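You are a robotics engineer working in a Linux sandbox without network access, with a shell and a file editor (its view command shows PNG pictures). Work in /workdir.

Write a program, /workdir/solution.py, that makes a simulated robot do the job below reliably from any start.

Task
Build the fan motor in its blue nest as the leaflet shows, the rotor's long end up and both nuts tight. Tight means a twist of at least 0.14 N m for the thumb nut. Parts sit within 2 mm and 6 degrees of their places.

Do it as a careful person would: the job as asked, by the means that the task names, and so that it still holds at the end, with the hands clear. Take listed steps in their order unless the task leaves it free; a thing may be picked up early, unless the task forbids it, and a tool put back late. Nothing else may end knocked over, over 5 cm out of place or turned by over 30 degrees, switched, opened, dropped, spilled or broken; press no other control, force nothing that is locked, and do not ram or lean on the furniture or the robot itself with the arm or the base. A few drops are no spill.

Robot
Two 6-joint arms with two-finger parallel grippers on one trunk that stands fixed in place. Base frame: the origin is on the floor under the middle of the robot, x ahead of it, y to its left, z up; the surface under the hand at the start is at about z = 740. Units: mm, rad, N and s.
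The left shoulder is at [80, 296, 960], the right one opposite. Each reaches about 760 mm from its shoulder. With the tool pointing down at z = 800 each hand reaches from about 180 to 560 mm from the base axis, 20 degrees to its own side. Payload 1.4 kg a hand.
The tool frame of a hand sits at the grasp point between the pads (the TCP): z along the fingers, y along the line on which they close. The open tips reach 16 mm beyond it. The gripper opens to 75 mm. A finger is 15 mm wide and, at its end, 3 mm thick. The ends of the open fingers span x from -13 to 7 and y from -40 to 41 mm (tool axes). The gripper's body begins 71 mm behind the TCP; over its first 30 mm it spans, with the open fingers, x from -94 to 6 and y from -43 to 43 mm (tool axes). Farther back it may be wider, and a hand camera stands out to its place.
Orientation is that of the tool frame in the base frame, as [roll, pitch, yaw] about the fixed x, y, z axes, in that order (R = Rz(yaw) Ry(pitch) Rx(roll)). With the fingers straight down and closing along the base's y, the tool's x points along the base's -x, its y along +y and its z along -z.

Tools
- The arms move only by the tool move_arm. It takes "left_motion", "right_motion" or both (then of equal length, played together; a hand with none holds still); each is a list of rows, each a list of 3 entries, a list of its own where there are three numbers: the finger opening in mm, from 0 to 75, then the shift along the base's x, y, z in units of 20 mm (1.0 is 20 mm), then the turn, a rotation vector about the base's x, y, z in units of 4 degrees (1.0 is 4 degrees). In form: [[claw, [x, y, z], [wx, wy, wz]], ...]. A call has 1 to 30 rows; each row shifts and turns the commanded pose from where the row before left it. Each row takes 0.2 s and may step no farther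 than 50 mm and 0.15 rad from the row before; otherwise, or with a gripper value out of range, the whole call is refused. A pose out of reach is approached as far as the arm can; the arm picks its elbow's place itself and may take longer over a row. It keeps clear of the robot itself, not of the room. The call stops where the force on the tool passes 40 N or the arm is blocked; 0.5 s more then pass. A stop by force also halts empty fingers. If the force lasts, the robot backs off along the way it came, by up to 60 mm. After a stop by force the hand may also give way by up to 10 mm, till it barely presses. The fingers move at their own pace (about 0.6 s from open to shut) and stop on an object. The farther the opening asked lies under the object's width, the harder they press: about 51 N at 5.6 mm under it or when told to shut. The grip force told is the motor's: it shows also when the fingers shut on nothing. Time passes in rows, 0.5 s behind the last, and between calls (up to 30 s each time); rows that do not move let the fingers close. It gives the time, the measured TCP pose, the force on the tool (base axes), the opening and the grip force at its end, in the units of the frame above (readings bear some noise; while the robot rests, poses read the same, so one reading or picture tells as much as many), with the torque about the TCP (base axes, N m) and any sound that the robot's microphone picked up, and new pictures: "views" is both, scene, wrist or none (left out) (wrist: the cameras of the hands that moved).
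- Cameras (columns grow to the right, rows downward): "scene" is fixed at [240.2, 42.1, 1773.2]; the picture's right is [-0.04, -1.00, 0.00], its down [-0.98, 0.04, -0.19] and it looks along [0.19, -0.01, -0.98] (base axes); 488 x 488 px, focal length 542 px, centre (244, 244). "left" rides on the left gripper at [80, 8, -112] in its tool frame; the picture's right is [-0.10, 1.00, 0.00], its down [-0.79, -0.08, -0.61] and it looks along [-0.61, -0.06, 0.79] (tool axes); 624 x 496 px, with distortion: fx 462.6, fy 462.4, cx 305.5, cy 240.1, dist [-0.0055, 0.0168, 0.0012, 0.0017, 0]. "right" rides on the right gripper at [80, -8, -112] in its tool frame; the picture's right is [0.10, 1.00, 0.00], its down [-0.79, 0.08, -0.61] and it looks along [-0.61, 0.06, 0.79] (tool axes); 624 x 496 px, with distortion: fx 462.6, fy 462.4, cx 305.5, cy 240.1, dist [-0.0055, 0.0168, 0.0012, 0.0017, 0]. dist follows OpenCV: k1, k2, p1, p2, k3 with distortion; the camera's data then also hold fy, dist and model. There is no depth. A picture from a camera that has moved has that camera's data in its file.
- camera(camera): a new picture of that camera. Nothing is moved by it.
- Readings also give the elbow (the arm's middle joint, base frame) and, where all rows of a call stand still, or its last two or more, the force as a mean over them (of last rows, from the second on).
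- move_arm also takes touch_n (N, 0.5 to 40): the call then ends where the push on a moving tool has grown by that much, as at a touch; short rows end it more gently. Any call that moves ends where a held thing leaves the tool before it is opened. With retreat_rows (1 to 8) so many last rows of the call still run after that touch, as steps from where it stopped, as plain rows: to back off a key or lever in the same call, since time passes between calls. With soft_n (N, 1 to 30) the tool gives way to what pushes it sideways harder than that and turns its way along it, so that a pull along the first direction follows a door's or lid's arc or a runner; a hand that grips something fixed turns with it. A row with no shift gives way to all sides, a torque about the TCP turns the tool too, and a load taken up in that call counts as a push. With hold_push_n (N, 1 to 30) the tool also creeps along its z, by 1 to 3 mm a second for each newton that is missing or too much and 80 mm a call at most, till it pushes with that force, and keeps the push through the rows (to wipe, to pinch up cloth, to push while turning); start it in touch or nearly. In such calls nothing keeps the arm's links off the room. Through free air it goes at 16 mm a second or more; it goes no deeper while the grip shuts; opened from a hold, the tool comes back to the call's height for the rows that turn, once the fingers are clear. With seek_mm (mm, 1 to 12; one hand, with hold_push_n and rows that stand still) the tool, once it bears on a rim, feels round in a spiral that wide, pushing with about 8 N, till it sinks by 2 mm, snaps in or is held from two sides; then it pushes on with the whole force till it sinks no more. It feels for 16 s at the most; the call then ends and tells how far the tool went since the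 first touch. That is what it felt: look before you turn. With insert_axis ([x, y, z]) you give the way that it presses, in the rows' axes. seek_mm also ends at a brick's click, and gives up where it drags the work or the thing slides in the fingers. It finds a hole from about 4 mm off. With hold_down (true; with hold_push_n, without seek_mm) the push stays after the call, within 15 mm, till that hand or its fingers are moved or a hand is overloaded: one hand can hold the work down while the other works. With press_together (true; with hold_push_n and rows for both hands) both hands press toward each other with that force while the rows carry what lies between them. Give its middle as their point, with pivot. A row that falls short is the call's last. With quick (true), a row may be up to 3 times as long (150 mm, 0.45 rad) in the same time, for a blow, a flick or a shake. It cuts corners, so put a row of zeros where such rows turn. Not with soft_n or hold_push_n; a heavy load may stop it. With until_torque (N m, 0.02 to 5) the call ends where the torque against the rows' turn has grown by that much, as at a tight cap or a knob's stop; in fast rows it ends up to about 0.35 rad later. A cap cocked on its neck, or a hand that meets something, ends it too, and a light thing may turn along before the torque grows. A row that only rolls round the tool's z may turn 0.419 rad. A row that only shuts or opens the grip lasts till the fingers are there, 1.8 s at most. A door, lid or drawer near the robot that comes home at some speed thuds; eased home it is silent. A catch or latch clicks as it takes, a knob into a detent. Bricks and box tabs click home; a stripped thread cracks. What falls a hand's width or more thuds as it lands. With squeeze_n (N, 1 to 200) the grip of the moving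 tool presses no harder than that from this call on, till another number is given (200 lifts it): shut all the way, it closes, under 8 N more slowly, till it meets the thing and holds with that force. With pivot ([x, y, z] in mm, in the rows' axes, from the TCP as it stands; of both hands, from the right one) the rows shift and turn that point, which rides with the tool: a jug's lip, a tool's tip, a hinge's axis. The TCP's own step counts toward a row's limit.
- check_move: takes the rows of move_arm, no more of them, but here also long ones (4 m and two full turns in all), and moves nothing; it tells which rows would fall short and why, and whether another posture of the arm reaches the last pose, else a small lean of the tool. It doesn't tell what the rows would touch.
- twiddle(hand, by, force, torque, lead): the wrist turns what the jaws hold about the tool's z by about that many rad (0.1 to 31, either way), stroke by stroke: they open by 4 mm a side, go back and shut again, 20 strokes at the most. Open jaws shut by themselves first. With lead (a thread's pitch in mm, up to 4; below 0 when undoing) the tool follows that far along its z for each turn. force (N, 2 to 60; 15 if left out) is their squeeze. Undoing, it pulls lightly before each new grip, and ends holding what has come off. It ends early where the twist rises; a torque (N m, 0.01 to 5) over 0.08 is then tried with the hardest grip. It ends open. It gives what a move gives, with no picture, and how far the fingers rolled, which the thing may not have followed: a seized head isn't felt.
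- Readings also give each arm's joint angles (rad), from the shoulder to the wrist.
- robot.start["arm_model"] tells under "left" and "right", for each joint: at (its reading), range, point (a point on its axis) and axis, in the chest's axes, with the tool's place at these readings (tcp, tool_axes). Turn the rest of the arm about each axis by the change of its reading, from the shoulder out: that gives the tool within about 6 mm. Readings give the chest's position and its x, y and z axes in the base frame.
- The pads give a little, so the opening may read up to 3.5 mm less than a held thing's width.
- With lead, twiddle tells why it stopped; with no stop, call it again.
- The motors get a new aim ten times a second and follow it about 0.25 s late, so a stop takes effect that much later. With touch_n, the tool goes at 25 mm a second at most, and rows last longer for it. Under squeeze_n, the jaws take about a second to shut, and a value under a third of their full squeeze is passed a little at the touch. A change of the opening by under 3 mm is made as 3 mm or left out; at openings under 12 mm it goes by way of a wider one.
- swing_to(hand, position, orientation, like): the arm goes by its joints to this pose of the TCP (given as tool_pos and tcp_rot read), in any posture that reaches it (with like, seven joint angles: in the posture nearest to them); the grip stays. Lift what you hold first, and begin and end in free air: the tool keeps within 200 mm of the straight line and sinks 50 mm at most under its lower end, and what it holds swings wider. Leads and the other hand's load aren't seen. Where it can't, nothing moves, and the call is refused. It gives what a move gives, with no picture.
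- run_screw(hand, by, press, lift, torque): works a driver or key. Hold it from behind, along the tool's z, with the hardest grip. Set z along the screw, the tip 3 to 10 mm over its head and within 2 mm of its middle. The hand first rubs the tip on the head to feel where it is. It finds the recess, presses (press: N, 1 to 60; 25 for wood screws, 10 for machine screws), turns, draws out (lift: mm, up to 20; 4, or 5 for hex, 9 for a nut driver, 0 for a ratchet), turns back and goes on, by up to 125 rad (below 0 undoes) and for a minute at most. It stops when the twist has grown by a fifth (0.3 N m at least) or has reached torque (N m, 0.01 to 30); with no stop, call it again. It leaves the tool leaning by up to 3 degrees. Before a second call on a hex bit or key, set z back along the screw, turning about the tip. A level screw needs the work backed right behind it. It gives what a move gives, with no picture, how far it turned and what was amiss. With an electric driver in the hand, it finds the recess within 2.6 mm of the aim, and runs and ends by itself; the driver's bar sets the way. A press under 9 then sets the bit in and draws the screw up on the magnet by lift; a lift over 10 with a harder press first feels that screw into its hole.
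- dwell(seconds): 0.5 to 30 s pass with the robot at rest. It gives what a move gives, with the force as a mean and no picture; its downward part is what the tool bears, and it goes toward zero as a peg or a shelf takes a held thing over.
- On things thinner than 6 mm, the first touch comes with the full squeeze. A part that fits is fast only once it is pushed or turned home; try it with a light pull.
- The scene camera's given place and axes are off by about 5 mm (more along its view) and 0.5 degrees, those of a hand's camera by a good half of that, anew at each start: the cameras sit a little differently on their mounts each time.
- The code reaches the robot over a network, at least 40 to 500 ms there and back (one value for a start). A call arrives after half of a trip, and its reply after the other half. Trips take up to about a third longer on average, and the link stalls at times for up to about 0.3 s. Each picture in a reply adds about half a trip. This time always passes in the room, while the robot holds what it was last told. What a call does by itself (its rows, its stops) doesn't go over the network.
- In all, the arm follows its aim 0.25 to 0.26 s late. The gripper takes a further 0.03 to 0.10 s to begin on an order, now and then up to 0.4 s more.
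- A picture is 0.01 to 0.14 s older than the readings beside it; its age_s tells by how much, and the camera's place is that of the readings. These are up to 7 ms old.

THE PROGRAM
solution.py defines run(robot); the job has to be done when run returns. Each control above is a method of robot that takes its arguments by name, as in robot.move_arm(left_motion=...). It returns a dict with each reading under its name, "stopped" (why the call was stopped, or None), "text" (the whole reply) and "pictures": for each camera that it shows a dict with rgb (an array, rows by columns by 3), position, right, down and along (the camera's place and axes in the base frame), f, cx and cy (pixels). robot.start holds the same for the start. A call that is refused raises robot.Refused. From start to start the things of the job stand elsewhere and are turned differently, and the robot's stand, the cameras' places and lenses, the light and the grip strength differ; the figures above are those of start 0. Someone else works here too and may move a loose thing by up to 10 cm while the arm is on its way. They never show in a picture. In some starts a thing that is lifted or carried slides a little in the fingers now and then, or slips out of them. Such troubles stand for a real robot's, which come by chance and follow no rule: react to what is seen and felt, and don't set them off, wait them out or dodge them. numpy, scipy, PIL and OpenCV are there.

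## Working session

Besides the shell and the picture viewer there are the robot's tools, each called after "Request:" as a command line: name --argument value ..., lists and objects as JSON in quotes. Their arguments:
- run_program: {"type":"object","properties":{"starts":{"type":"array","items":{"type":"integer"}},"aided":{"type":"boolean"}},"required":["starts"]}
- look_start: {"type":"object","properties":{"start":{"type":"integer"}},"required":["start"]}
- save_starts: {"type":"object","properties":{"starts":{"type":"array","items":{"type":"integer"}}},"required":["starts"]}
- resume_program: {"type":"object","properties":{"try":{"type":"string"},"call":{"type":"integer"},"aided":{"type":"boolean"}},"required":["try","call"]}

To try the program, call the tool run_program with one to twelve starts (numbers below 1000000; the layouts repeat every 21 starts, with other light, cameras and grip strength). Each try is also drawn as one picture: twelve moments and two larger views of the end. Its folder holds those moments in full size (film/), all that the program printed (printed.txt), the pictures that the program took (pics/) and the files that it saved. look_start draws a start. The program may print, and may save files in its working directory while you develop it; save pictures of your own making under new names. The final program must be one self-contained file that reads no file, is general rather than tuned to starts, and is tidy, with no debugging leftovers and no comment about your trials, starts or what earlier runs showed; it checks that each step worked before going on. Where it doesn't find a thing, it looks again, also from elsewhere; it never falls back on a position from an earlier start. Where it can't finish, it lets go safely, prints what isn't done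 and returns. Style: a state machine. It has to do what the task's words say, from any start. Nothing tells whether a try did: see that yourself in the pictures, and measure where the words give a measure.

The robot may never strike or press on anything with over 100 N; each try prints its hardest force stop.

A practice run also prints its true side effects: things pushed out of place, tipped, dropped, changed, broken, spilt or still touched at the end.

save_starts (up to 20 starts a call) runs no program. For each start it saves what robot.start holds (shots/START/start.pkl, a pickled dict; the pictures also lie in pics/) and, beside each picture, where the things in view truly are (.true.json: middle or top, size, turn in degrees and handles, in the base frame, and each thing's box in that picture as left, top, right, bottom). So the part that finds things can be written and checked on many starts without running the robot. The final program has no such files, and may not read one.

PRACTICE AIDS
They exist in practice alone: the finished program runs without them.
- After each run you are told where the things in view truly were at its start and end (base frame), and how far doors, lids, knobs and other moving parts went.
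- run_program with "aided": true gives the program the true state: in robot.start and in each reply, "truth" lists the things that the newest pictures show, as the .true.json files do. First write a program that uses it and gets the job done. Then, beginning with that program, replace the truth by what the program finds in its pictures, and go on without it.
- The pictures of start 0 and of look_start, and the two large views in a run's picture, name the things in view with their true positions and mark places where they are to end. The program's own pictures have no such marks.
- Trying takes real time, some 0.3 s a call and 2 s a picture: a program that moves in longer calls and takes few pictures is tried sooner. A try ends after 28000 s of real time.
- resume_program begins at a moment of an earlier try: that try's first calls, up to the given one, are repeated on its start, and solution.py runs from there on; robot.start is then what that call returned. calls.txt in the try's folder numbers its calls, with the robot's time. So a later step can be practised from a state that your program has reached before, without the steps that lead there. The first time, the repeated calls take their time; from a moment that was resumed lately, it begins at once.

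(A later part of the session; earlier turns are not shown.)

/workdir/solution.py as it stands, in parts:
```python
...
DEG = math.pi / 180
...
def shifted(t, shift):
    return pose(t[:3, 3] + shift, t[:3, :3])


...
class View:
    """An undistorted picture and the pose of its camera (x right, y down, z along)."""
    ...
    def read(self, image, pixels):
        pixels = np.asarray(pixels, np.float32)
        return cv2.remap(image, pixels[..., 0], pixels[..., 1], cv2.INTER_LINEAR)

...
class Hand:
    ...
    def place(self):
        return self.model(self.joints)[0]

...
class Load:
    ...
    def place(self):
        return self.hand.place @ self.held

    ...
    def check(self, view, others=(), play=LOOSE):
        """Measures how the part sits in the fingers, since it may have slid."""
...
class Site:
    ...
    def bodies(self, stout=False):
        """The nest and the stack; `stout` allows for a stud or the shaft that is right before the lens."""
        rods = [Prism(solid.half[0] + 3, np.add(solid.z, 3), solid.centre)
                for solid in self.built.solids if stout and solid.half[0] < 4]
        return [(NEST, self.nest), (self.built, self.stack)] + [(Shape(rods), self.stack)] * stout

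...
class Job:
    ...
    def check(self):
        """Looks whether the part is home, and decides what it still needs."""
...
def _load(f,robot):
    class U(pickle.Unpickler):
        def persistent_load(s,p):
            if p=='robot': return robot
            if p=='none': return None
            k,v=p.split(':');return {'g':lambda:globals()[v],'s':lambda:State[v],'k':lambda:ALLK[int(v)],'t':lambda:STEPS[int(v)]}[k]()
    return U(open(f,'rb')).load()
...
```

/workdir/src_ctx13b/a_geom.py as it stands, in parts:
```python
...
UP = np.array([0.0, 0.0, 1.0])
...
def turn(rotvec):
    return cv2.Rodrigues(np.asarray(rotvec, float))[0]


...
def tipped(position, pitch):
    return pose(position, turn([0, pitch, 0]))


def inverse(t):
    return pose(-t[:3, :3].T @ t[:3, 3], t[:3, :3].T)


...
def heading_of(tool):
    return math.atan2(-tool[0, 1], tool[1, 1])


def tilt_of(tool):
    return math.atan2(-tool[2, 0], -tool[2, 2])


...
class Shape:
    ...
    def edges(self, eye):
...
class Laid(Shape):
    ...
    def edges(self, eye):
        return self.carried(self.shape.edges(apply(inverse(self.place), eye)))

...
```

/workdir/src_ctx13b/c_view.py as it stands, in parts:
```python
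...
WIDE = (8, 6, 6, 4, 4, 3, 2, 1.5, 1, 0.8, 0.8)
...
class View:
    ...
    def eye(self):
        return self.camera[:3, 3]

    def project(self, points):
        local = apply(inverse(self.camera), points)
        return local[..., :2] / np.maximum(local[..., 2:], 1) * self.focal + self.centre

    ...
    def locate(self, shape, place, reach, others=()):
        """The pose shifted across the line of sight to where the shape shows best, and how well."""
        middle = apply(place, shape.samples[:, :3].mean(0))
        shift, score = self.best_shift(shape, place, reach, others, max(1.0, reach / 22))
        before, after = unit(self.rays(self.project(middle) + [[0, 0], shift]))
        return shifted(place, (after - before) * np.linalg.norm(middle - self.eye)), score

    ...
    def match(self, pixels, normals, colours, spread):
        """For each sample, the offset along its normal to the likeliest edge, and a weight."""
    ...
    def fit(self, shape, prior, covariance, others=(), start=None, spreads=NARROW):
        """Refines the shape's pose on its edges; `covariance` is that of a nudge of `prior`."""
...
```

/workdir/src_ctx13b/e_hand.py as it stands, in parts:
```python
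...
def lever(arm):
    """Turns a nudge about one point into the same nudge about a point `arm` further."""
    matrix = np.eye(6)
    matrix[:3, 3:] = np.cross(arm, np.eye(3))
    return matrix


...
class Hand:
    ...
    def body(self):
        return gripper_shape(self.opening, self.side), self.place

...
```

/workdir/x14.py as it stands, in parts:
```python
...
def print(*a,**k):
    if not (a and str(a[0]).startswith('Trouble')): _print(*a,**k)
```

```bash
cd /workdir && cat src/c_view.py; sed -n 1,349p src/b_shapes.py
```

```text
# ---------------------------------------------------------------------------------------------
# Pictures, and fitting shapes to them
# ---------------------------------------------------------------------------------------------

# How far (pixels) a fit looks for edges, round by round.
NARROW = (4, 3, 2, 1.5, 1, 0.8, 0.8)
WIDE = (8, 6, 6, 4, 4, 3, 2, 1.5, 1, 0.8, 0.8)


class Fit:
    """A pose found in a picture, with its information matrix and the share of edges that agree."""

    def __init__(self, place, information, agreement, count):
        self.place = place
        self.information = information
        self.agreement = agreement
        self.count = count

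    def good(self, agreement=0.55, count=25):
        return self.agreement >= agreement and self.count >= count


class View:
    """An undistorted picture and the pose of its camera (x right, y down, z along)."""

    def __init__(self, picture):
        self.focal = np.array([picture["f"], picture.get("fy", picture["f"])], float)
        self.centre = np.array([picture["cx"], picture["cy"]], float)
        rgb = np.ascontiguousarray(picture["rgb"]).astype(np.float32)
        self.size = np.array(rgb.shape[1::-1])
        if picture.get("dist") is not None:
            matrix = np.diag([*self.focal, 1.0])
            matrix[:2, 2] = self.centre
            maps = cv2.initUndistortRectifyMap(matrix, np.array(picture["dist"], float), None, matrix,
                                               tuple(map(int, self.size)), cv2.CV_32FC1)
            rgb = cv2.remap(rgb, *maps, cv2.INTER_CUBIC, borderMode=cv2.BORDER_REPLICATE)
        self.rgb = np.clip(rgb, 0, 255)
        smooth = cv2.GaussianBlur(self.rgb, (0, 0), 0.7)
        self.slope = [cv2.Scharr(smooth, cv2.CV_32F, *axis) / 32 for axis in ((1, 0), (0, 1))]
        self.level = cv2.GaussianBlur(self.rgb.mean(2), (0, 0), 4) + 25
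        axes = np.array([picture["right"], picture["down"], picture["along"]], float).T
        self.camera = pose(picture["position"], Rotation.from_matrix(axes).as_matrix())

    @property
    def eye(self):
        return self.camera[:3, 3]

    def project(self, points):
        local = apply(inverse(self.camera), points)
        return local[..., :2] / np.maximum(local[..., 2:], 1) * self.focal + self.centre

    def inside(self, pixels, border=3):
        return ((pixels > border) & (pixels < self.size - 1 - border)).all(-1)

    def rays(self, pixels):
        flat = (np.asarray(pixels, float) - self.centre) / self.focal
        return np.concatenate([flat, np.ones_like(flat[..., :1])], -1) @ self.camera[:3, :3].T

    def on_level(self, pixels, z):
        ray = self.rays(pixels)
        return self.eye + ray * (z - self.eye[2]) / np.minimum(ray[..., 2:], -1e-3)

    def read(self, image, pixels):
        pixels = np.asarray(pixels, np.float32)
        return cv2.remap(image, pixels[..., 0], pixels[..., 1], cv2.INTER_LINEAR)

    def edges(self, shape, place, others=()):
        """The visible edge samples: places in the shape's frame, normals in the picture, colours."""
        rows = shape.edges(apply(inverse(place), self.eye))
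        rows = rows[self.inside(self.project(apply(place, rows[:, :3])))]
        rows = rows[~hidden(apply(place, rows[:, :3] + 0.15 * rows[:, 6:9]), self.eye, [(shape, place), *others])]
        pixels = self.project(apply(place, rows[:, :3]))
        along = self.project(apply(place, rows[:, :3] + 0.1 * rows[:, 3:6])) - pixels
        out = self.project(apply(place, rows[:, :3] + 0.1 * rows[:, 6:9])) - pixels
        normals = unit(along[:, ::-1] * [1, -1])
        return rows[:, :3], normals * np.sign((normals * out).sum(1, keepdims=True) + 1e-12), rows[:, 9:]

    def strength(self, pixels, normals, colours):
        """How well an edge of the given kind shows at each pixel (samples by candidates), 0 to 1."""
        slope = sum(self.read(self.slope[k], pixels) * normals[:, k, None, None] for k in (0, 1))
        signed = np.maximum((slope * colours[:, None]).sum(2), 0)
        free = ~colours.any(1, keepdims=True)
        contrast = np.where(free, np.linalg.norm(slope, axis=2), signed) / (self.read(self.level, pixels) + 1e-3)
        return contrast ** 2 / (contrast ** 2 + 0.035 ** 2), contrast

    def best_shift(self, shape, place, reach, others=(), pitch=2.0):
        """The shift in the picture at which the shape's edges show best, and their mean strength."""
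        local, normals, colours = self.edges(shape, place, others)
        if len(local) < 10:
            return np.zeros(2), 0.0
        keep = slice(None, None, max(1, len(local) // 120))
        steps = np.arange(-reach, reach + 0.1, pitch)
        shifts = np.stack(np.meshgrid(steps, steps), -1).reshape(-1, 2)
        pixels = self.project(apply(place, local[keep]))[:, None] + shifts
        score = self.strength(pixels, normals[keep], colours[keep])[0].mean(0)
        return shifts[score.argmax()], float(score.max())

    def locate(self, shape, place, reach, others=()):
        """The pose shifted across the line of sight to where the shape shows best, and how well."""
        middle = apply(place, shape.samples[:, :3].mean(0))
        shift, score = self.best_shift(shape, place, reach, others, max(1.0, reach / 22))
        before, after = unit(self.rays(self.project(middle) + [[0, 0], shift]))
        return shifted(place, (after - before) * np.linalg.norm(middle - self.eye)), score

    def search(self, shape, places, reach, others=()):
        """The best of several guessed poses, each shifted to where the shape shows best."""
        return max((self.locate(shape, place, reach, others) for place in places), key=lambda found: found[1])

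    def match(self, pixels, normals, colours, spread):
        """For each sample, the offset along its normal to the likeliest edge, and a weight."""
        steps = np.arange(-2.5 * spread - 1.5, 2.5 * spread + 1.6, 0.5)
        strength, contrast = self.strength(pixels[:, None] + normals[:, None] * steps[:, None], normals, colours)
        before, middle, after = contrast[:, :-2], contrast[:, 1:-1], contrast[:, 2:]
        peak = (middle >= before) & (middle > after)
        offsets = steps[1:-1] + 0.25 * (before - after) / np.minimum(before - 2 * middle + after, -1e-9) * peak
        weights = peak * strength[:, 1:-1] * np.exp(-0.5 * (offsets / spread) ** 2)
        best = (np.arange(len(pixels)), weights.argmax(1))
        return offsets[best], weights[best]

    def fit(self, shape, prior, covariance, others=(), start=None, spreads=NARROW):
        """Refines the shape's pose on its edges; `covariance` is that of a nudge of `prior`."""
        place = prior if start is None else start
        stiffness = np.linalg.inv(covariance)
        sampled = None
        for spread in spreads:
            if sampled is None or separation(place, sampled) > 1:
                sampled = place
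                local, normals, colours = self.edges(shape, place, others)
            if len(local) < 8:
                return Fit(prior, np.zeros((6, 6)), 0.0, 0)
            points = apply(place, local)
            pixels = self.project(points)
            offsets, weights = self.match(pixels, normals, colours, spread)
            pull = np.stack([((self.project(points + 0.01 * axis) - pixels) * normals).sum(1) / 0.01
                             for axis in np.eye(3)], 1)
            jacobian = np.hstack([pull, np.cross(points - place[:3, 3], pull)])
            scale = weights / (0.5 + 0.5 * spread) ** 2 / 2
            information = jacobian.T @ (jacobian * scale[:, None])
            step = np.linalg.solve(information + stiffness,
                                   jacobian.T @ (scale * offsets) + stiffness @ difference(prior, place))
            place = nudged(place, step)
        return Fit(place, information, float((weights > 0.25).mean()), len(local))


def uncertainty(shift, angle):
    """A covariance from spreads of the shift (mm) and of the turn (degrees), each one or three."""
    return np.diag(np.r_[np.ones(3) * shift, np.ones(3) * angle * DEG] ** 2)


# ---------------------------------------------------------------------------------------------
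# The gripper, in its tool frame
# ---------------------------------------------------------------------------------------------

FINGER_FRONT = 6.5  # x of the straight face on the camera's side
FINGER_END = 16.4  # z of the tips
FINGER_THICKNESS = [(16.4, 2.9), (-10.5, 7.8), (-47.0, 22.5), (-61.0, 24.0)]  # z, outer y
FINGER_BACK = [(16.4, -5.2, 0.0), (4.0, -16.6, 0.2), (-16.0, -34.6, 1.4), (-36.0, -53.2, 2.8),
               (-61.0, -90.0, 4.0)]  # z, x and inner y of the sloping edge
FINGER_SIDE = 15.3  # the greatest thickness behind the front face
TILTS = np.arange(14, 55, 4) * DEG  # of the fingers, as they take a part
LENS = np.array([80.0, 0.0, -112.0])
WRIST = np.array([-43.0, 0.0, -167.0])
CAMERA_BODY = np.array([88.0, 0.0, -122.0, 19.0])  # x, y, z, radius
HAND_BALLS = np.array([[-10, 0, -20, 62], [-43, 0, -86, 80], [-43, 0, -150, 60], [40, 0, -115, 36],
                       [88, 0, -122, 36]], float)  # x, y, z, radius


def finger_section(z):
    """(x of the sloping edge, inner y, outer y) of a finger at a place along it."""
    back, thickness = np.array(FINGER_BACK[::-1]), np.array(FINGER_THICKNESS[::-1])
    return (np.interp(z, back[:, 0], back[:, 1]), np.interp(z, back[:, 0], back[:, 2]),
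            np.interp(z, thickness[:, 0], thickness[:, 1]))


def fingers_at(corner, heading, tilt):
    """The tool's pose at which the fingers' lowest corners lie on either side of `corner`."""
    axes = tool_axes(heading, tilt)
    return pose(corner - axes @ [FINGER_FRONT, 0, FINGER_END], axes)


@functools.lru_cache(maxsize=64)
def gripper_points(opening):
    """Points on the fingers, on the lower side of the gripper and its camera, and on its back."""
    points = []
    for z in np.arange(FINGER_END, -61, -4.0):
        back, inner, outer = finger_section(z)
        for share in np.linspace(0, 1, 2 + int((FINGER_FRONT - back) / 7)):
            x = FINGER_FRONT + share * (back - FINGER_FRONT)
            for y in np.linspace(inner, min(outer, FINGER_SIDE) if share else outer, 2 + int(outer / 8)):
                points += [(x, opening / 2 + y, z), (x, -opening / 2 - y, z)]
    points += itertools.product(np.linspace(-40, 7, 4), np.linspace(-1, 1, 13) * (opening / 2 + 25), [-60])
    points += itertools.product(np.linspace(-94, 7, 9), np.linspace(-45, 45, 9), [-71])
    points += itertools.product((15, 30, 45, 60), (-12, 0, 12), [-100])
    points += itertools.product([-94], np.linspace(-45, 45, 5), range(-95, -200, -25))
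    points += [CAMERA_BODY[:3] + [CAMERA_BODY[3] * math.cos(angle), y, CAMERA_BODY[3] * math.sin(angle)]
               for angle in np.arange(-1, 3.5, 0.6) for y in (-24, -12, 0, 12, 24)]
    return np.array(points, float)


@functools.lru_cache(maxsize=64)
def gripper_shape(opening, side, margin=0.6):
    """`side` is +1 for the left hand and -1 for its mirror image, the right one."""
    shape = Shape()
    for way in (1, -1):
        def at(x, y, z):
            return [x, way * (opening / 2 + y), z]

        for levels in ((FINGER_END, -10.5), (-10.5, -32.0), (-32.0, -61.0)):
            corners = []
            for z in levels:
                back, inner, outer = finger_section(z)
                corners += [at(FINGER_FRONT, inner, z), at(FINGER_FRONT, outer, z),
                            at(back, inner, z), at(back, min(outer, FINGER_SIDE), z)]
            shape.solids.append(Hull(corners, margin))
        shape.line(at(FINGER_FRONT, 3.18, 15), at(FINGER_FRONT, 7.39, -8), [0, way, 0], pitch=1.5)
        shape.line(at(FINGER_FRONT, 8.79, -13), at(FINGER_FRONT, 19.98, -40), [0, way, 0], pitch=1.5)
        shape.line(at(FINGER_FRONT, 0.2, 16.6), at(FINGER_FRONT, 2.4, 16.6), [0, 0, 1], pitch=0.5)
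        sloping = [at(*finger_section(z)[:2], z) for z in (14, 4, -16, -24 if way == side else -34)]
        for start, end in zip(sloping, sloping[1:]):
            shape.line(start, end, [0, -way, 0], pitch=2.0)
    rail = side * (opening / 2 + np.array([-38.0, 25.0]))
    shape.solids.append(Hull(list(itertools.product((-40, 7), rail, (-60, -72))), margin))
    shape.solids.append(Hull(list(itertools.product((-94, 7), (-45, 45), (-71, -101))), margin))
    return shape


# ---------------------------------------------------------------------------------------------
# The nest and the motor's parts, each with its origin in the middle of its foot
# ---------------------------------------------------------------------------------------------

BENCH = 740.0
CORNER = 23.25  # the posts, studs and corner holes lie at plus and minus this
CORNERS = [(sx * CORNER, sy * CORNER) for sx in (1, -1) for sy in (1, -1)]
STUDS = [(CORNER, -CORNER), (-CORNER, CORNER)]
STUD_TOP = 78.5


def nest_shape():
    shape = Shape([Prism((43.1, 57.05), (0, 7.65), square=True),
                   Prism(41.5, (7.65, 17.1), bore=30.3, square=True, square_bore=True)])
    shape.outline((43.1, 57.05), 7.65)
    shape.outline((43.1, 57.05), 1.2, FROM_BLUE, (0.3, -1))
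    shape.outline(41.5, 17.1)
    shape.outline(30.3, 17.1, outward=(-1, 0))
    return shape


def rear_shape():
    """The rear bracket; its origin is that of the nest in which it lies."""
    shape = Shape([Prism(29.0, (8, 14.0), square=True, bore=5.0), Prism(14.4, (14.0, 17.4), bore=11.7)])
    shape.circle(14.4, 17.4)
    shape.circle(11.7, 17.4, outward=(-1, 0))
    shape.circle(5.0, 14.1, DARKER, outward=(-1, 0))
    for centre in CORNERS:
        shape.solids.append(Prism(5.03, (14.0, 29.95), centre))
        shape.circle(5.03, 29.95, centre=centre)
        shape.flank(5.03, (18, 28), centre=centre)
    for centre in STUDS:
        shape.solids.append(Prism(2.5, (29.95, STUD_TOP - 0.8), centre))
        shape.flank(2.5, (68.3, 76.2), centre=centre, pitch=1)
        shape.circle(2.5, 66.6, centre=centre, outward=(0.3, -1), pitch=0.8)
        shape.circle(1.65, STUD_TOP, centre=centre, outward=(1, 1), pitch=0.8)
    return shape


def bearing_shape():
    shape = Shape([Prism(10.6, (0, 6.4), bore=4.6)])
    shape.circle(11.02, 6.56, pitch=1.3)
    shape.circle(10.9, 0, outward=(0.3, -1), pitch=2.5)
    shape.flank(10.95, (1, 6))
    shape.circle(9.08, 7, FROM_RED, pitch=1.3)
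    shape.circle(6.21, 7, TO_RED, pitch=1.3)
    shape.circle(3.96, 6.3, DARKER, outward=(-1, 0), pitch=1.3)
    return shape


def rounded_slab(half, z, bore=0.0):
    return [Prism((half, 23), z, square=True, bore=bore), Prism((23, half), z, square=True, bore=bore),
            *(Prism(half - CORNER, z, centre) for centre in CORNERS)]


def stator_shape():
    shape = Shape([*rounded_slab(28.3, (8.2, 27.7), 18.2), Prism(24.8, (0, 35.2), bore=19.6)])
    shape.outline(28.65, 27.9, corner=5.6)
    shape.outline(28.65, 8.05, outward=(0.3, -1), corner=5.6)
    for centre in CORNERS:
        shape.circle(2.87, 27.9, DARKER, centre, (-1, 0), pitch=1.5)
        shape.flank(5.5, (10, 26), centre=centre)
    shape.circle(25.25, 35.6, FROM_COPPER, pitch=2.5)
    shape.circle(19.3, 35.6, FROM_COPPER, outward=(-1, 0), pitch=2.5)
    shape.circle(24.95, 28.0, FROM_COPPER, outward=(0.3, -1), pitch=2.5)
    shape.flank(24.95, (29, 35), FROM_COPPER)
    shape.circle(17.7, 27.9, DARKER, outward=(-1, 0), pitch=2.5)
    return shape


def rotor_shape():
    shape = Shape([Prism(16.7, (20.4, 39.6)), Prism(5.6, (11, 48.5)), Prism(3.5, (0, 92))])
    shape.circle(17.6, 39.9, DARKER)
    shape.circle(17.4, 36.8, DARKER, outward=(0.3, -1))
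    shape.circle(17.4, 23.0, BRIGHTER, outward=(0.3, -1))
    shape.circle(17.4, 20.0, outward=(0.3, -1))
    shape.flank(17.4, (24, 36), BRIGHTER)
    shape.circle(6.0, 48.8)
    shape.flank(6.0, (42, 48))
    shape.flank(3.8, (51, 91))
    shape.flank(3.8, (1, 10))
    shape.circle(2.96, 93.5, outward=(1, 1), pitch=0.8)
    return shape


def fallen_shape():
    """The rotor, with more weight on the long end, which tells how it lies."""
    shape = rotor_shape()
    shape.flank(3.9, (51, 91), pitch=0.8)
    return shape


def bracket_shape():
    shape = Shape([*rounded_slab(28.7, (16.2, 19.8)), Prism(11.5, (19, 23.3), bore=5.3), Prism(14, (13, 17))])
    shape.outline(29.15, 20.0, corner=6.3)
    shape.outline(29.15, 16.05, outward=(0.3, -1), corner=6.3)
    for centre in CORNERS:
        shape.solids.append(Prism(5.2, (0, 16.2), centre))
        shape.circle(2.85, 20.0, DARKER, centre, (-1, 0), pitch=1.5)
        shape.flank(5.5, (1, 15), centre=centre)
        shape.circle(5.5, 0, centre=centre, outward=(0.3, -1))
    shape.circle(11.9, 23.55)
    shape.circle(11.9, 20.1, outward=(0.3, -1))
    shape.circle(5.05, 23.55, DARKER, outward=(-1, 0))
    return shape


def nut_shape():
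    shape = Shape([Prism(8.5, (4.0, 11.5), bore=3), Prism(5.2, (0, 4.0))])
    shape.circle(9.0, 12, FROM_BRASS, pitch=1.2)
    shape.circle(9.0, 3.5, outward=(0.3, -1), pitch=1.2)
    shape.flank(9.0, (4.5, 11), pitch=1)
    shape.circle(2.95, 12.1, DARKER, outward=(-1, 0), pitch=1)
    shape.circle(5.6, 0, outward=(0.3, -1), pitch=1.2)
    return shape


def tumbled_shape():
    """The nut as it shows when it does not stand on its collar."""
    shape = Shape([Prism(8.5, (4.0, 11.5)), Prism(5.6, (0.5, 4.5))])
    for radius, z in ((9.0, 11.5), (9.0, 3.5), (6.0, 0.3)):
        shape.circle(radius, z, pitch=1.2)
    for z in (0.2, 12.1):
        shape.circle(2.95, z, outward=(-1, 0), pitch=1)
    shape.flank(9.0, (4.5, 11), pitch=1)
    return shape


NEST = nest_shape()
REAR = rear_shape()


class Kind:
    """A kind of part.

    Finding it: seen from above at the height `face`, each of its `signs` (colour, inner radius, outer
    radius, share) is a ring of which at least that share has the colour.
    Holding it: the fingers' lowest corners lie `hold` above its foot and `behind` short of its axis;
    they open to `release` to let it go.
    A part that is not round can be taken only at headings that lie `facets` apart.
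    """

    is_stray = False
    lie = np.eye(4)
    tilts = TILTS

    def __init__(self, name, shape, height, radius, face, signs, width, release, hold, behind, weight, facets=0.0):
        self.name = name
        self.shape = shape
        self.height = height
        self.radius = radius
        self.face = face
        self.signs = signs
        self.width = width
        self.release = release
        self.hold = hold
        self.behind = behind
        self.weight = weight
        self.facets = facets
        self.square = facets == 90 * DEG
        self.claw = min(75.0, width + 20.0, 2.5 * width)
        self.bounds = Shape([Prism(radius, (0, face + 1)), Prism(width / 2, (0, height))])

    def grasp(self, foot, heading, tilt):
        return fingers_at(foot + self.hold * UP - self.behind * level(heading), heading, tilt)

    def is_held(self, opening):
        return -4.5 < opening - self.width < 3

    def turns(self, foot):
        yaws = range(0, 90, 6) if self.square else range(0, 360, 4) if self.facets else [0]
        return [upright(foot, yaw * DEG) for yaw in yaws]

    def underside(self):
        return np.array([[0, 0, 0], *(self.radius * level(angle) for angle in np.arange(0, 6, 0.5))])


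class Low(Kind):
    """A part that well tilted fingers reach with a corner only, which then has to lie abreast of its axis."""

    def grasp(self, foot, heading, tilt):
        return super().grasp(foot + np.interp(tilt / DEG, [18, 50], [0, 2.5]) * level(heading), heading, tilt)


class Stray(Kind):
    """A part that has fallen and does not stand upright: it lies at the pose `lie` over its foot.

    Taken at one of its `tilts` it can be turned toward upright; at any other it can only be moved.
    """

    is_stray = True

    def __init__(self, name, shape, lie, tilts=TILTS, **measures):
        super().__init__(name, Laid(shape, lie), **measures)
        self.lie = lie
        self.tilts = tilts


BEARING = Low("bearing", bearing_shape(), height=7, radius=11, face=7,
              signs=[("red", 5.5, 9.5, 0.25), ("mat", 16, 22, 0.55)],
              width=22, release=36, hold=2.5, behind=2, weight=0.1)
STATOR = Kind("stator", stator_shape(), height=36, radius=39, face=35,
              signs=[("copper", 19, 26, 0.3), ("dark", 0, 13, 0.3)],
              width=58, release=74, hold=11, behind=6, weight=3.0, facets=90 * DEG)
ROTOR = Kind("rotor", rotor_shape(), height=93, radius=17.5, face=40,
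             signs=[("grey", 6, 16, 0.6), ("dark", 17, 26, 0.03), ("mat", 22, 30, 0.3)],
             width=8, release=24, hold=58, behind=4, weight=1.7)
BRACKET = Kind("front bracket", bracket_shape(), height=24, radius=39, face=20,
               signs=[("alloy", 13, 27, 0.6), ("dark", 0, 5, 0.15), ("mat", 44, 52, 0.35)],
               width=58, release=74, hold=8, behind=5, weight=0.5, facets=90 * DEG)
NUT = Low("thumb nut", nut_shape(), height=12, radius=9, face=12,
          signs=[("brass", 3.5, 8.5, 0.55), ("mat", 15, 21, 0.5)],
          width=18, release=24, hold=3.2, behind=2, weight=0.2)

# The rotor on its side is raised by its long end. Where that is hard to get at, it is first moved by its body.
FALLEN = Stray("fallen rotor", fallen_shape(), tipped([-30, 0, 17.5], 90 * DEG), height=35, radius=20, face=20,
               signs=[("grey", 0, 14, 0.4), ("mat", 26, 34, 0.55)],
               width=35, release=51, hold=10, behind=2, weight=1.7, facets=180 * DEG)
CROSSWISE = Stray("fallen rotor", fallen_shape(), upright([0, 0, 0], 90 * DEG) @ FALLEN.lie, height=35, radius=20,
                  face=20, signs=[], width=20, release=36, hold=26, behind=0, weight=1.7, facets=180 * DEG)
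LONG_END = Stray("fallen rotor", fallen_shape(), tipped([-85, 0, 17.5], 90 * DEG), height=22, radius=17.5,
                 face=20, signs=[], width=8, release=24, hold=9, behind=3, weight=1.7, facets=180 * DEG)
RAISING = np.array([[0, 0, 25], [0, 0, 52], [-28, 0, 64], [-70, 0, 67]])  # the long end's way as it is tipped up

# A bracket or a nut is righted in quarter turns, for which the fingers have to begin well tilted.
OVERTURNED = Stray("overturned bracket", bracket_shape(), tipped([0, 0, 23.55], 180 * DEG), TILTS[-3:], height=24,
                   radius=39, face=8, signs=[("alloy", 13, 27, 0.5), ("mat", 44, 52, 0.35)],
                   width=58, release=74, hold=4, behind=21, weight=0.5, facets=90 * DEG)
ON_EDGE = Stray("tipped bracket", bracket_shape(), tipped([18, 0, 29], -90 * DEG), TILTS[-3:], height=58,
                radius=39, face=29, signs=[("alloy", 0, 14, 0.35), ("mat", 48, 56, 0.45)],
                width=58, release=74, hold=26, behind=0, weight=0.5, facets=360 * DEG)
COLLAR_UP = Stray("overturned nut", tumbled_shape(), tipped([0, 0, 12], 180 * DEG), TILTS[-2:-1], height=12,
                  radius=9, face=9, signs=NUT.signs, width=18, release=28, hold=2.2, behind=-0.5, weight=0.2)
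ON_RIM = Stray("tipped nut", tumbled_shape(), tipped([7.5, 0, 8.2], -90 * DEG), TILTS[-2:-1], height=18,
               radius=10, face=15, signs=[("brass", 0, 6, 0.45), ("mat", 17, 23, 0.5)],
               width=18, release=28, hold=3, behind=1.5, weight=0.2, facets=180 * DEG)
QUARTER_TURNS = {OVERTURNED: ON_EDGE, ON_EDGE: BRACKET, COLLAR_UP: ON_RIM, ON_RIM: NUT}

KINDS = (STATOR, BRACKET, ROTOR, BEARING, NUT)
STRAYS = {ROTOR: [FALLEN], BRACKET: [OVERTURNED, ON_EDGE], NUT: [COLLAR_UP, ON_RIM]}


class Step:
    """One step of the leaflet. Heights are those of the part's foot over the nest's.

    The part has to be in line at each of its `gates`, and has passed one when it is `through` below it.
    From the last gate on it may need a push of up to `force`. The fingers take it down to `rest`, and it
    ends at `seat`. Fingertips `span` apart can press on its face.
    """

    def __init__(self, name, kind, gates, seat, force, span=0.0, rest=None, through=2.2, centre=(0.0, 0.0)):
        self.name = name
        self.kind = kind
        self.gates = gates
        self.seat = seat
        self.force = force
        self.span = span
        self.rest = seat if rest is None else rest
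        self.through = through
        self.centre = centre


LOWER_BEARING = Step("lower bearing", BEARING, [17.9], seat=14.0, force=0, span=12, rest=16.9)
STEPS = (LOWER_BEARING,
         Step("stator", STATOR, [70.5], seat=22.0, force=8, span=42),
         Step("rotor", ROTOR, [37.6, 30.0, 21.0], seat=10.0, force=30, span=18, through=3.5),
         Step("upper bearing", BEARING, [102.5], seat=58.7, force=32, span=12, through=4.0),
         Step("front bracket", BRACKET, [87.0, 78.5], seat=50.2, force=12, span=30),
         Step("first nut", NUT, [78.3], seat=70.0, force=3, rest=74.6, through=1.6, centre=STUDS[0]),
         Step("second nut", NUT, [78.3], seat=70.0, force=3, rest=74.6, through=1.6, centre=STUDS[1]))
```

```bash
cd /workdir && ls runs/092_start197/pics | sed -n 60,110p | tr '\n' ' '; echo; sed -n 180,200p runs/092_start197/calls.txt | cut -c1-260; grep -n -A14 "PICK upper" runs/093_start197/log.txt | cut -c1-220 | head -40; cat devrun.py | head -80
```

```text
048_left.png 049_left.json 049_left.png 050_left.json 050_left.png 052_left.json 052_left.png 053_left.json 053_left.png 057_left.json 057_left.png 058_left.json 058_left.png 065_left.json 065_left.png 071_left.json 071_left.png 078_left.json 078_left.png 080_left.json 080_left.png 081_left.json 081_left.png 082_left.json 082_left.png 092_left.json 092_left.png 094_left.json 094_left.png 095_left.json 095_left.png 096_left.json 096_left.png 099_right.json 099_right.png 100_right.json 100_right.png 101_left.json 101_left.png 103_left.json 103_left.png 104_left.json 104_left.png 108_left.json 108_left.png 112_left.json 112_left.png 113_left.json 113_left.png 114_left.json 114_left.png 
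180 365.8 s move_arm
181 367.7 s move_arm
182 368.8 s move_arm
183 370.3 s move_arm
184 372.3 s move_arm
185 373.3 s move_arm
186 374.8 s move_arm
187 376.7 s move_arm
139:== PICK upper bearing call 123 pics 78 t 276.2 real 280
140-  see 0.9 [-1.1  -1.33  0.41 -0.04 -0.04 -0.01] miss [-15.85   8.39  51.24  -0.28  -0.59   0.31]
141-  see 0.88 [-0.55 -1.96  0.39  0.03 -0.02  0.05] miss [-1.46  1.33 16.16 -0.18 -0.38  0.08]
142-  see 0.8 [ 0.26 -0.74 -0.09  0.02 -0.01  0.01] miss [-0.32  1.9   2.84  0.04  0.09  0.03]
143-  { 128 taken }
144-  see 0.81 [ 0.27 -0.18 -0.31  0.    0.01  0.  ] miss [-0.23  0.68  0.51 -0.39  0.2  -0.06]
145-  closed 20.7 [ 8.51  0.03 17.48]
146-[h0.70] at [ 8.1  -0.01 17.25]
147-
148-== SET_DOWN upper bearing call 131 pics 83 t 294.4 real 294
149- stand [-1.17 -0.9   0.68  0.25  0.27  0.  ]
150- stand [ 0.16 -2.61  0.56 -0.34 -0.25 -0.  ]
151- stand [ 2.3  -6.    0.41 -1.26 -1.04 -0.  ]
152-[h0.77] stood [-0.78 -1.55  0.37 -0.28 -0.07 -0.  ]
153-
--
160:== PICK upper bearing call 147 pics 89 t 331.7 real 326
161-  see 0.94 [-2.87 -3.3   0.32  0.05 -0.02 -0.  ] miss [-13.88 -15.25  47.11   0.09  -0.18  -0.33]
162-  see 0.97 [ 0.4  -0.01  0.41  0.05 -0.03  0.  ] miss [-2.97 -2.9  14.3  -0.04  0.   -0.1 ]
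163-  see 0.96 [ 0.49 -0.59 -0.11  0.02 -0.02  0.04] miss [ 0.34 -0.42  3.56  0.04 -0.04 -0.14]
164-  { 152 taken }
165-  see 0.95 [ 0.21 -0.33 -0.04  0.03 -0.02  0.01] miss [ 0.66  0.11 -0.5  -0.01 -0.14 -0.08]
166-  closed 20.7 [ 6.78 -0.09 18.03]
167-[h0.95] at [ 6.88  0.09 17.95]
168-
169-== INSERT upper bearing call 155 pics 94 t 348.1 real 339
170-[h0.90][0.00/0][0.78/358] hover (1.785119387849849, 122.73498112171)
171-[h0.90][0.70/10][0.80/401] -> [112.5] [-0.2 -0.3  0.1] [  0.1   0.9 114.1] 
172-[h0.87][0.86/29][0.82/428] -> [105.5] [-0.6  0.1  0.1] [ -1.   -0.7 104.2] 
173-[h0.82][0.95/40][0.79/465] -> [103.5  99. ] [-0.2 -0.3  0.1] [-0.6 -0.5 96.3] 
174-[h0.85][0.94/70][0.78/492] -> [86.26] [-0.2 -0.2  0.1] [-0. -0. 87.] 


# ---- development harness
import pickle,time,os,io,sys
np.set_printoptions(precision=2,suppress=True,linewidth=250)
D6=np.array([1,1,1,1/DEG,1/DEG,1/DEG])
_log=None
ALLK=(*KINDS,LONG_END,FALLEN,CROSSWISE,OVERTURNED,ON_EDGE,COLLAR_UP,ON_RIM)
def trace(*a,**k):
    global _log
    if _log is None: _log=open('log.txt','w')
    print(*a,**k,file=_log,flush=True)
_rec=None
def record(what,h,**k):
    global _rec
    if _rec is None: _rec=open('rec.pkl','wb')
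    if 'fit' in k:
        f=k.pop('fit');k.update(place=f.place,information=f.information,agreement=f.agreement,step=f.step,loose=bool(f.slopes[0,36]),errors=h.errors.copy())
    r=h.reply
    pickle.dump(dict(what=what,n=h.robot.n,hand=h.name,joints=h.joints,slack=h.slack,weight=h.weight,push=h.push,aim=h.aim,command=h.command,read=h.read,tool=h.place,lag=h.lag.values.copy(),
        force=r[h.name+'_ft_force'],torque=r[h.name+'_torque'],opening=h.opening,time=r.get('time_s'),text=r.get('text'),**k),_rec);_rec.flush()
class Counter:
    """Counts calls and pictures, keeps the last truth."""
    def __init__(s,robot,n=0):
        s.robot=robot;s.Refused=robot.Refused;s.start=robot.start;s.n=n;s.pics=0;s.time=0;s.truth=robot.start.get('truth');s.t0=time.time()
    def __getattr__(s,name):
        if name.startswith('__'): raise AttributeError(name)
        def call(**kw):
            r=getattr(s.robot,name)(**kw);s.n+=1;s.pics+=len(r.get('pictures') or {});s.time=r.get('time_s',s.time)
            if r.get('pictures') and r.get('truth'): s.truth=r['truth']
            odd=[l for l in r['text'].split('\n') if not l.startswith(('left','right','chest','time_s','picture','/')) or 'reach' in l]
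            if odd: trace('  {',s.n,' | '.join(odd)[:300],'}')
            return r
        return call
class _P(pickle.Pickler):
    def persistent_id(s,o):
        if isinstance(o,Counter): return 'robot'
        if isinstance(o,type) and globals().get(o.__name__) is o: return 'g:'+o.__name__
        if isinstance(o,State): return 's:'+o.name
        if isinstance(o,Kind): return 'k:%d'%ALLK.index(o)
        if isinstance(o,Step): return 't:%d'%STEPS.index(o)
        if isinstance(o,dict) and 'rgb' in o: return 'none'
def _load(f,robot):
    class U(pickle.Unpickler):
        def persistent_load(s,p):
            if p=='robot': return robot
            if p=='none': return None
            k,v=p.split(':');return {'g':lambda:globals()[v],'s':lambda:State[v],'k':lambda:ALLK[int(v)],'t':lambda:STEPS[int(v)]}[k]()
    return U(open(f,'rb')).load()
def upgrade(job):
    if job.site and not hasattr(job.site,'mishaps'): job.site.mishaps=[]
    for p in (job.site.chart.parts if job.site and job.site.chart else [])+([job.plan.part] if job.plan else []):
        if not hasattr(p,'charted'): p.charted=p
    for h in job.hands:
        if len(h.lag.doubt)==15: h.lag.doubt=np.pad(h.lag.doubt,(0,3))
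    return job
def enter(job,state):
    r=job.robot
    trace(f'\n== {state.name} {job.steps[0].name if job.steps else ""} call {r.n} pics {r.pics} t {r.time} real {time.time()-r.t0:.0f}')
    if state in (State.NEXT_STEP,State.RECOVER,State.FINISH) and r.truth: trace('  truth',[(t['name'][:9],*t['centre'][:2],t['foot_top_z'][0]-740,t.get('tilt')) for t in r.truth if 'leaflet' not in t['name']])
    if KEEP and state not in (State.FIND_NEST,State.CALIBRATE):
        ch=job.site.chart if job.site else None
        if ch: ch.sights=[];ch.room=ch.room.astype(np.float16)
        import gzip
        with gzip.open(f'state_{r.n}_{state.name}.pkl','wb',1) as f: _P(f).dump((job,state))
KEEP=True
def run(robot):
    if RESUME:
        import gzip,glob
        f=glob.glob(f'/workdir/runs/{RESUME[0]}/state_{RESUME[1]}_{RESUME[2]}.pkl')[0];open('/tmp/_s%d.pkl'%os.getpid(),'wb').write(gzip.open(f).read())
        rb=Counter(robot,RESUME[1]);job,state=_load('/tmp/_s%d.pkl'%os.getpid(),rb)
        for h in job.hands: h.reply={**h.reply,'pictures':None}
        upgrade(job).run(state)
    else: Job(Counter(robot)).run()
```

```bash
cd /workdir && ls runs/092_start197/pics | tail -12 | tr '\n' ' '; cat > t29.py <<'E'
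import pickle,gzip,json,glob,cv2,numpy as np,sys
exec(open('solution.py').read().split('RESUME=')[0])
trace=lambda *a,**k: print(*a,**k)
def state(f):
    open('/tmp/_s.pkl','wb').write(gzip.open(f).read()); return _load('/tmp/_s.pkl',None)[0]
def pic(f):
    j=json.load(open(f[:-4]+'.json'));j['rgb']=cv2.imread(f)[...,::-1];return j
if __name__=='__main__':
  rng=np.random.default_rng(0)
  for k in range(12):
    job=state('runs/093_start197/state_131_SET_DOWN.pkl');h=job.hand;L=h.load
    v=View(pic('runs/092_start197/pics/188_left.png'));v.camera=h.place@h.mount
    L.agreement=None
    L.held=L.anchor=shifted(L.held,rng.normal(size=3)*[.7,0,.7])
    t0=L.tilt/DEG
    try: L.check(v,job.site.bodies(stout=True))
    except Trouble as e: print(e)
    print(' tilt',t0,L.tilt/DEG,L.held[:3,3])
E
python t29.py
```

```text
170_left.json 170_left.png 172_left.json 172_left.png 173_left.json 173_left.png 179_left.json 179_left.png 184_left.json 184_left.png 188_left.json 188_left.png [h0.72] tilt 49.95302298452381 49.98313177381985 [ 9.13  0.11 18.26]
 slid [ 2.82  0.29 -1.39 -0.25 19.09  0.23][h0.85] tilt 49.95302298452381 69.04038787793426 [11.    0.28 16.11]
 slid [ 2.52  0.31 -1.55 -0.25 18.71  0.24][h0.80] tilt 49.95302298452381 68.66762206134099 [11.54  0.3  15.2 ]
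 slid [ 3.42  0.21 -0.56 -0.25 19.29  0.24][h0.85] tilt 49.95302298452381 69.24685587401562 [10.64  0.21 16.71]
 slid [ 4.08  0.2   0.49 -0.24 19.38  0.23][h0.86] tilt 49.95302298452381 69.32986309232737 [10.55  0.2  16.87]
 slid [ 3.29  0.28 -0.71 -0.25 19.15  0.24][h0.84] tilt 49.95302298452381 69.10015977790799 [10.88  0.27 16.31]
 slid [ 2.79  0.33 -1.36 -0.25 18.94  0.24][h0.85] tilt 49.95302298452381 68.89369062702924 [11.18  0.32 15.8 ]
[h0.73] tilt 49.95302298452381 50.03023131652959 [ 9.44  0.11 17.78]
 slid [ 2.69  0.3  -1.35 -0.24 18.77  0.24][h0.81] tilt 49.95302298452381 68.72271960536794 [11.43  0.29 15.38]
 slid [ 3.26  0.24 -0.82 -0.26 19.23  0.25][h0.84] tilt 49.95302298452381 69.18822389949337 [10.72  0.24 16.58]
 slid [ 3.36  0.24 -0.61 -0.24 19.25  0.23][h0.85] tilt 49.95302298452381 69.2079925842847 [10.76  0.23 16.52]
[h0.72] tilt 49.95302298452381 50.010578923269826 [ 9.29  0.1  18.01]
```

```bash
cd /workdir && cat > t30.py <<'E'
from t29 import *
ims=[]
for f in ['runs/092_start197/pics/184_left.png','runs/092_start197/pics/188_left.png',sorted(glob.glob('runs/093_start197/pics/13[01]_left.png'))[-1]]:
    job=state('runs/093_start197/state_131_SET_DOWN.pkl');h=job.hand;L=h.load
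    v=View(pic(f));v.camera=h.place@h.mount
    u,w=v.project(L.place[:3,3]).astype(int);r=60
    ims.append(cv2.resize(v.rgb.astype(np.uint8)[w-r:w+r,u-r:u+r][::-1,::-1,::-1],None,fx=4,fy=4,interpolation=cv2.INTER_CUBIC))
cv2.imwrite('tmp/a.png',np.hstack(ims))
E
python t30.py
```

```text
Traceback (most recent call last):
  File "/workdir/t30.py", line 3, in <module>
    for f in ['runs/092_start197/pics/184_left.png','runs/092_start197/pics/188_left.png',sorted(glob.glob('runs/093_start197/pics/13[01]_left.png'))[-1]]:
                                                                                          ~~~~~~~~~~~~~~~~~~~~~~~~~~~~~~~~~~~~~~~~~~~~~~~~~~~~~~~~~~~^^^^
IndexError: list index out of range
```

View /workdir/tmp/a.png

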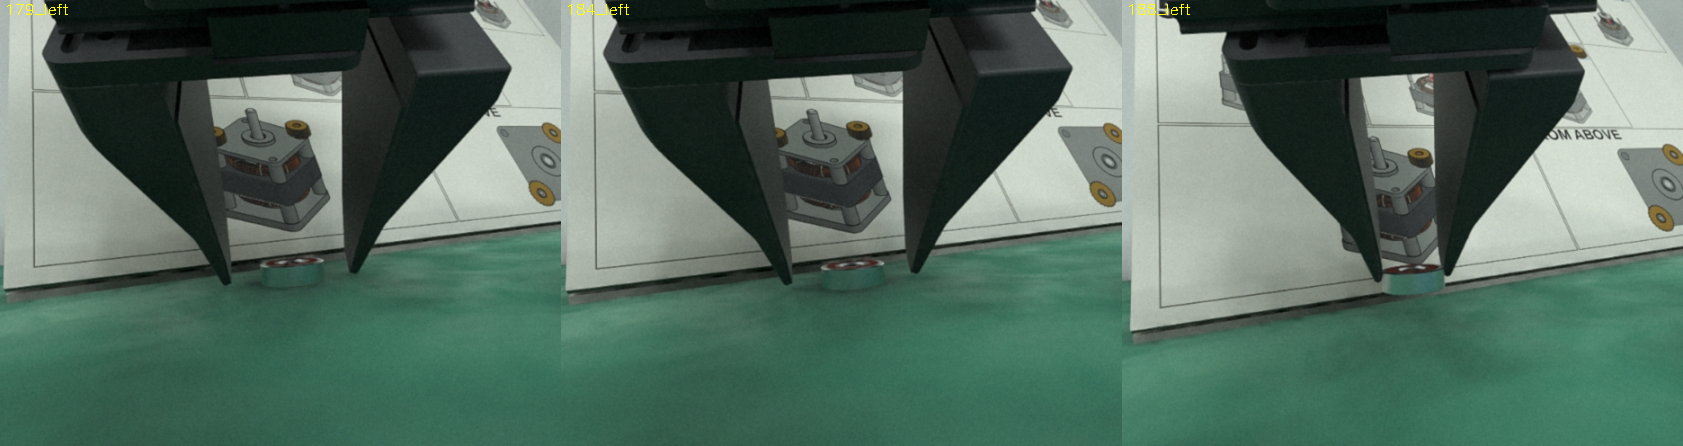

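```bash
cd /workdir && cat > t30.py <<'E'
from t29 import *
job=state('runs/093_start197/state_131_SET_DOWN.pkl');h=job.hand;L=h.load
v=View(pic('runs/092_start197/pics/188_left.png'));v.camera=h.place@h.mount
tool=h.place;pads=tool@L.PADS;others=[h.body()]
anchor=L.place
axes = lever(anchor[:3, 3] - (tool @ L.PADS)[:3, 3]) @ np.kron(np.eye(2), turn(UP * heading_of(tool)))
for lean in range(-30,31,5):
    p=pads @ tipped([0, 0, 0], lean * DEG) @ inverse(pads) @ L.place
    q,s=v.locate(L.kind.shape,p,40,others)
    f=v.fit(L.kind.shape,anchor,axes@L.LOOSE@axes.T,others,q,WIDE)
    print(lean,round(s,2),len(v.edges(L.kind.shape,p,others)[0]),round(f.agreement,2),f.count,round(tilt_of(inverse(inverse(tool)@f.place))/DEG,1),(inverse(tool)@f.place)[:3,3])
E
python t30.py; grep -h -o "slid \[[^]]*\]\[h[0-9.]*\]" -r runs/0[6-9]*/log.txt | wc -l
```

```text
-30 0.36 141 0.28 158 28.2 [10.84  0.12 23.74]
-25 0.34 142 0.28 158 27.4 [10.71  0.14 23.82]
-20 0.36 142 0.73 148 49.9 [ 9.18  0.13 18.22]
-15 0.41 143 0.72 147 49.9 [ 9.19  0.13 18.21]
-10 0.48 144 0.72 147 49.9 [ 9.18  0.13 18.22]
-5 0.6 145 0.73 149 49.9 [ 9.19  0.13 18.22]
0 0.76 145 0.72 149 49.9 [ 9.19  0.13 18.21]
5 0.56 136 0.73 147 50.0 [ 9.21  0.13 18.19]
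10 0.61 103 0.44 142 54.8 [10.14  0.22 18.19]
15 0.66 71 0.45 83 63.8 [11.32  0.01 17.18]
20 0.77 63 0.85 66 69.0 [11.03  0.29 16.05]
25 0.66 58 0.84 67 69.0 [11.04  0.29 16.04]
30 0.7 48 0.5 54 78.4 [10.61  0.17 13.63]
275
```

```bash
cd /workdir && cat > t31.py <<'E'
import glob,re,collections,numpy as np
D=collections.defaultdict(list)
for f in sorted(glob.glob('runs/0[5-9]*/log.txt')):
    st=None
    for l in open(f):
        m=re.match(r'== (\w+) (.*) call (\d+)',l)
        if m: st=m.groups()
        for m in re.finditer(r'slid \[([^]]*)\](\[h([0-9.]+)\])?',l):
            v=np.array(m[1].split(),float)
            D[st[1].split()[-1]].append((f[5:-8],st[0],st[2],v,m[3]))
for k,a in D.items():
    print(k,len(a))
    for x in a:
        if abs(x[3][4])>5: print('   ',*x)
E
python t31.py | cut -c1-150 | awk '/^[a-z]/{k=$1;print;next} k=="bearing"||k=="nut"{print}'
```

```text
bracket 12
nut 133
    058_start114 INSERT 236 [ 0.4  -0.02  0.42  0.04  5.25  0.01] 0.82
    058_start116 INSERT 202 [ 0.47  0.    0.39 -0.09  5.76  0.13] 0.81
    058_start120 INSERT 241 [ 0.37 -0.02  0.52  0.09  5.09 -0.06] 0.91
    070_start130 INSERT 209 [ 1.34 -0.1  -0.62  0.2   6.53 -0.05] 0.82
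    073_start134 INSERT 216 [ 1.68 -0.19 -0.88  0.08  6.18  0.01] 0.77
    074_start158 INSERT 220 [ 1.05  0.   -0.82  0.04  7.42  0.05] 0.76
    088_start7 PICK 53 [-1.23  0.02 -0.68  0.02 -5.34  0.  ] 0.62
    089_start11 PICK 205 [-1.01  0.1  -0.18 -0.09 -6.03  0.04] 0.62
    089_start2 PICK 128 [ 0.77 -0.08 -0.47  0.06  5.19  0.04] 0.70
    089_start2 PICK 217 [ 0.91 -0.03 -0.48  0.08  5.26  0.05] 0.74
    089_start3 PICK 99 [ 1.2  -0.08 -0.03 -0.03  6.21  0.05] 0.79
    089_start7 PICK 119 [-1.09  0.08 -0.38  0.14 -5.83 -0.05] 0.68
    090_start1 SET_DOWN 151 [ 3.9   0.08 -3.73  0.14  6.89  0.1 ] 0.81
    090_start10 SET_DOWN 65 [ 2.86  0.14 -1.88  0.11  7.43  0.1 ] 0.92
    090_start10 PICK 100 [ 1.18 -0.12 -0.21 -0.08  6.16  0.09] 0.84
    090_start11 PICK 128 [ 0.84 -0.4  -0.43  0.02  5.64  0.09] 0.83
    090_start11 SET_DOWN 174 [ 2.3  -0.03 -0.7  -0.07  8.32 -0.09] 0.95
    090_start11 PICK 252 [ 0.62  0.13 -0.33  0.03  5.16  0.01] 0.97
    090_start12 PICK 126 [ 0.66  0.07 -0.78 -0.07  5.45  0.02] 0.93
    090_start12 SET_DOWN 253 [ 0.85  0.07  1.25 -0.01  6.79 -0.04] 0.96
    090_start13 PICK 50 [ 0.78  0.16 -0.7  -0.07  6.22  0.01] 0.85
    090_start13 PICK 122 [ 0.84  0.25 -0.45 -0.03  6.   -0.02] 0.88
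    090_start13 PICK 210 [ 1.11 -0.09 -0.66  0.07  5.7  -0.13] 0.82
    090_start3 PICK 39 [ 1.16  0.33 -0.29  0.04  5.38 -0.02] 0.80
    090_start3 PICK 107 [ 0.97 -0.43 -0.47 -0.03  6.11  0.15] 0.90
    090_start3 PICK 191 [ 0.81  0.43 -0.56  0.06  5.52 -0.01] 0.86
    090_start4 PICK 42 [ 0.97 -0.3  -0.59 -0.01  5.65 -0.05] 0.91
    090_start4 PICK 122 [ 0.27 -0.1  -0.97  0.17  5.67 -0.4 ] 0.84
    090_start4 PICK 143 [ 1.07 -0.32 -0.34  0.04  5.84 -0.04] 0.86
    090_start5 PICK 116 [ 0.84  0.31 -0.65  0.03  5.05 -0.03] 0.90
    090_start5 SET_DOWN 162 [ 2.27  0.11 -1.17  0.19  6.12  0.15] 0.93
    090_start6 PICK 126 [ 1.06  0.15 -0.82 -0.04  5.94 -0.06] 0.88
    090_start6 SET_DOWN 172 [1.34 0.06 0.03 0.02 6.89 0.03] 0.88
    090_start6 PICK 198 [ 0.94 -0.25 -0.36  0.07  5.46 -0.03] 0.84
    090_start6 PICK 280 [ 0.85  0.21 -0.54  0.07  5.99 -0.07] 0.87
    090_start6 SET_DOWN 330 [ 0.81  0.26  1.25 -0.08  6.97  0.04] 0.94
    090_start8 SET_DOWN 213 [ 1.55 -0.   -0.   -0.01  6.89 -0.06] 0.97
    090_start9 PICK 210 [ 1.26 -0.09 -0.53 -0.03  6.24  0.09] 0.91
    091_start11 PICK 50 [ 0.84  0.06 -0.53  0.02  5.28 -0.05] 0.90
    091_start11 SET_DOWN 58 [ 0.76  0.28 -1.37  0.03 -6.44 -0.07] 0.75
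    091_start11 PICK 136 [ 0.27 -0.02 -0.91 -0.04  6.84  0.08] 0.86
    091_start11 SET_DOWN 145 [-0.16 -0.09  0.37 -0.05 -5.61  0.07] 0.86
    091_start11 PICK 208 [ 0.96  0.25 -0.75 -0.08  6.61  0.01] 0.86
    091_start11 SET_DOWN 247 [-0.95  0.05  0.44  0.05 -8.58 -0.05] 0.83
    091_start11 PICK 277 [ 0.88  0.   -0.31  0.05  6.35  0.03] 0.96
    091_start13 PICK 79 [ 1.36 -0.21 -0.19 -0.02  6.32 -0.05] 0.83
    091_start13 PICK 199 [ 1.03 -0.31 -0.3   0.    5.98  0.02] 0.81
    091_start13 PICK 238 [ 0.92 -0.33 -0.55  0.03  6.1   0.06] 0.85
    091_start13 PICK 391 [ 1.01 -0.31 -0.24  0.01  5.59  0.02] 0.89
    091_start13 PICK 474 [ 0.89 -0.25 -0.59  0.02  5.9  -0.04] 0.82
    091_start13 PICK 531 [ 0.96 -0.56 -0.49  0.02  6.16  0.07] 0.83
    091_start14 PICK 116 [ 0.86 -0.43 -0.54  0.06  5.87 -0.19] 0.85
    091_start15 PICK 39 [ 1.16  0.16 -0.26 -0.02  5.59 -0.02] 0.88
    091_start15 PICK 103 [ 0.55 -0.05 -0.9   0.01  6.02 -0.02] 0.86
    091_start15 SET_DOWN 111 [ 0.15 -0.33 -0.51  0.03 -6.21 -0.03] 0.79
    091_start15 PICK 185 [ 0.94  0.42 -0.14  0.01  5.18 -0.06] 0.81
    091_start15 SET_DOWN 193 [ 0.9  -0.07 -1.09 -0.01 -5.16  0.03] 0.84
    091_start15 PICK 223 [ 0.88  0.09 -0.65 -0.03  6.47 -0.02] 0.96
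    091_start17 SET_DOWN 111 [ 0.43  0.21 -0.57  0.07 -5.58 -0.11] 0.93
    091_start3 PICK 65 [ 1.07 -0.44 -0.64  0.02  5.71  0.01] 0.85
    091_start3 PICK 151 [ 0.68 -0.08 -0.75 -0.13  5.53  0.35] 0.85
    091_start3 SET_DOWN 166 [-0.2  -0.12  0.57 -0.1  -5.38  0.14] 0.83
    091_start5 PICK 122 [ 1.06  0.04  0.01  0.18  5.33 -0.3 ] 0.89
    091_start5 SET_DOWN 130 [-0.66 -0.1   1.13 -0.1  -5.55  0.17] 0.91
    091_start5 SET_DOWN 265 [-0.16  0.03  0.05 -0.02 -6.24  0.04] 0.87
    091_start6 SET_DOWN 49 [-0.44 -0.03  0.73  0.15 -6.05 -0.23] 0.81
    091_start6 PICK 161 [ 0.83 -0.13 -0.54  0.13  5.57 -0.13] 0.85
    091_start6 SET_DOWN 169 [ 0.33 -0.24 -0.48  0.13 -5.78 -0.18] 0.84
    091_start8 PICK 126 [ 1.28 -0.31 -0.41 -0.06  6.28  0.02] 0.83
    091_start8 SET_DOWN 134 [ 0.16 -0.15 -1.02  0.14 -5.87 -0.23] 0.84
    091_start9 PICK 79 [ 0.93  0.36 -0.56 -0.02  6.17 -0.05] 0.83
    091_start9 PICK 176 [ 0.98  0.3  -0.36 -0.04  5.77 -0.02] 0.86
    091_start9 PICK 214 [ 0.48 -0.1  -0.69  0.02  5.25 -0.  ] 0.95
stator 15
bearing 10
rotor 146
```

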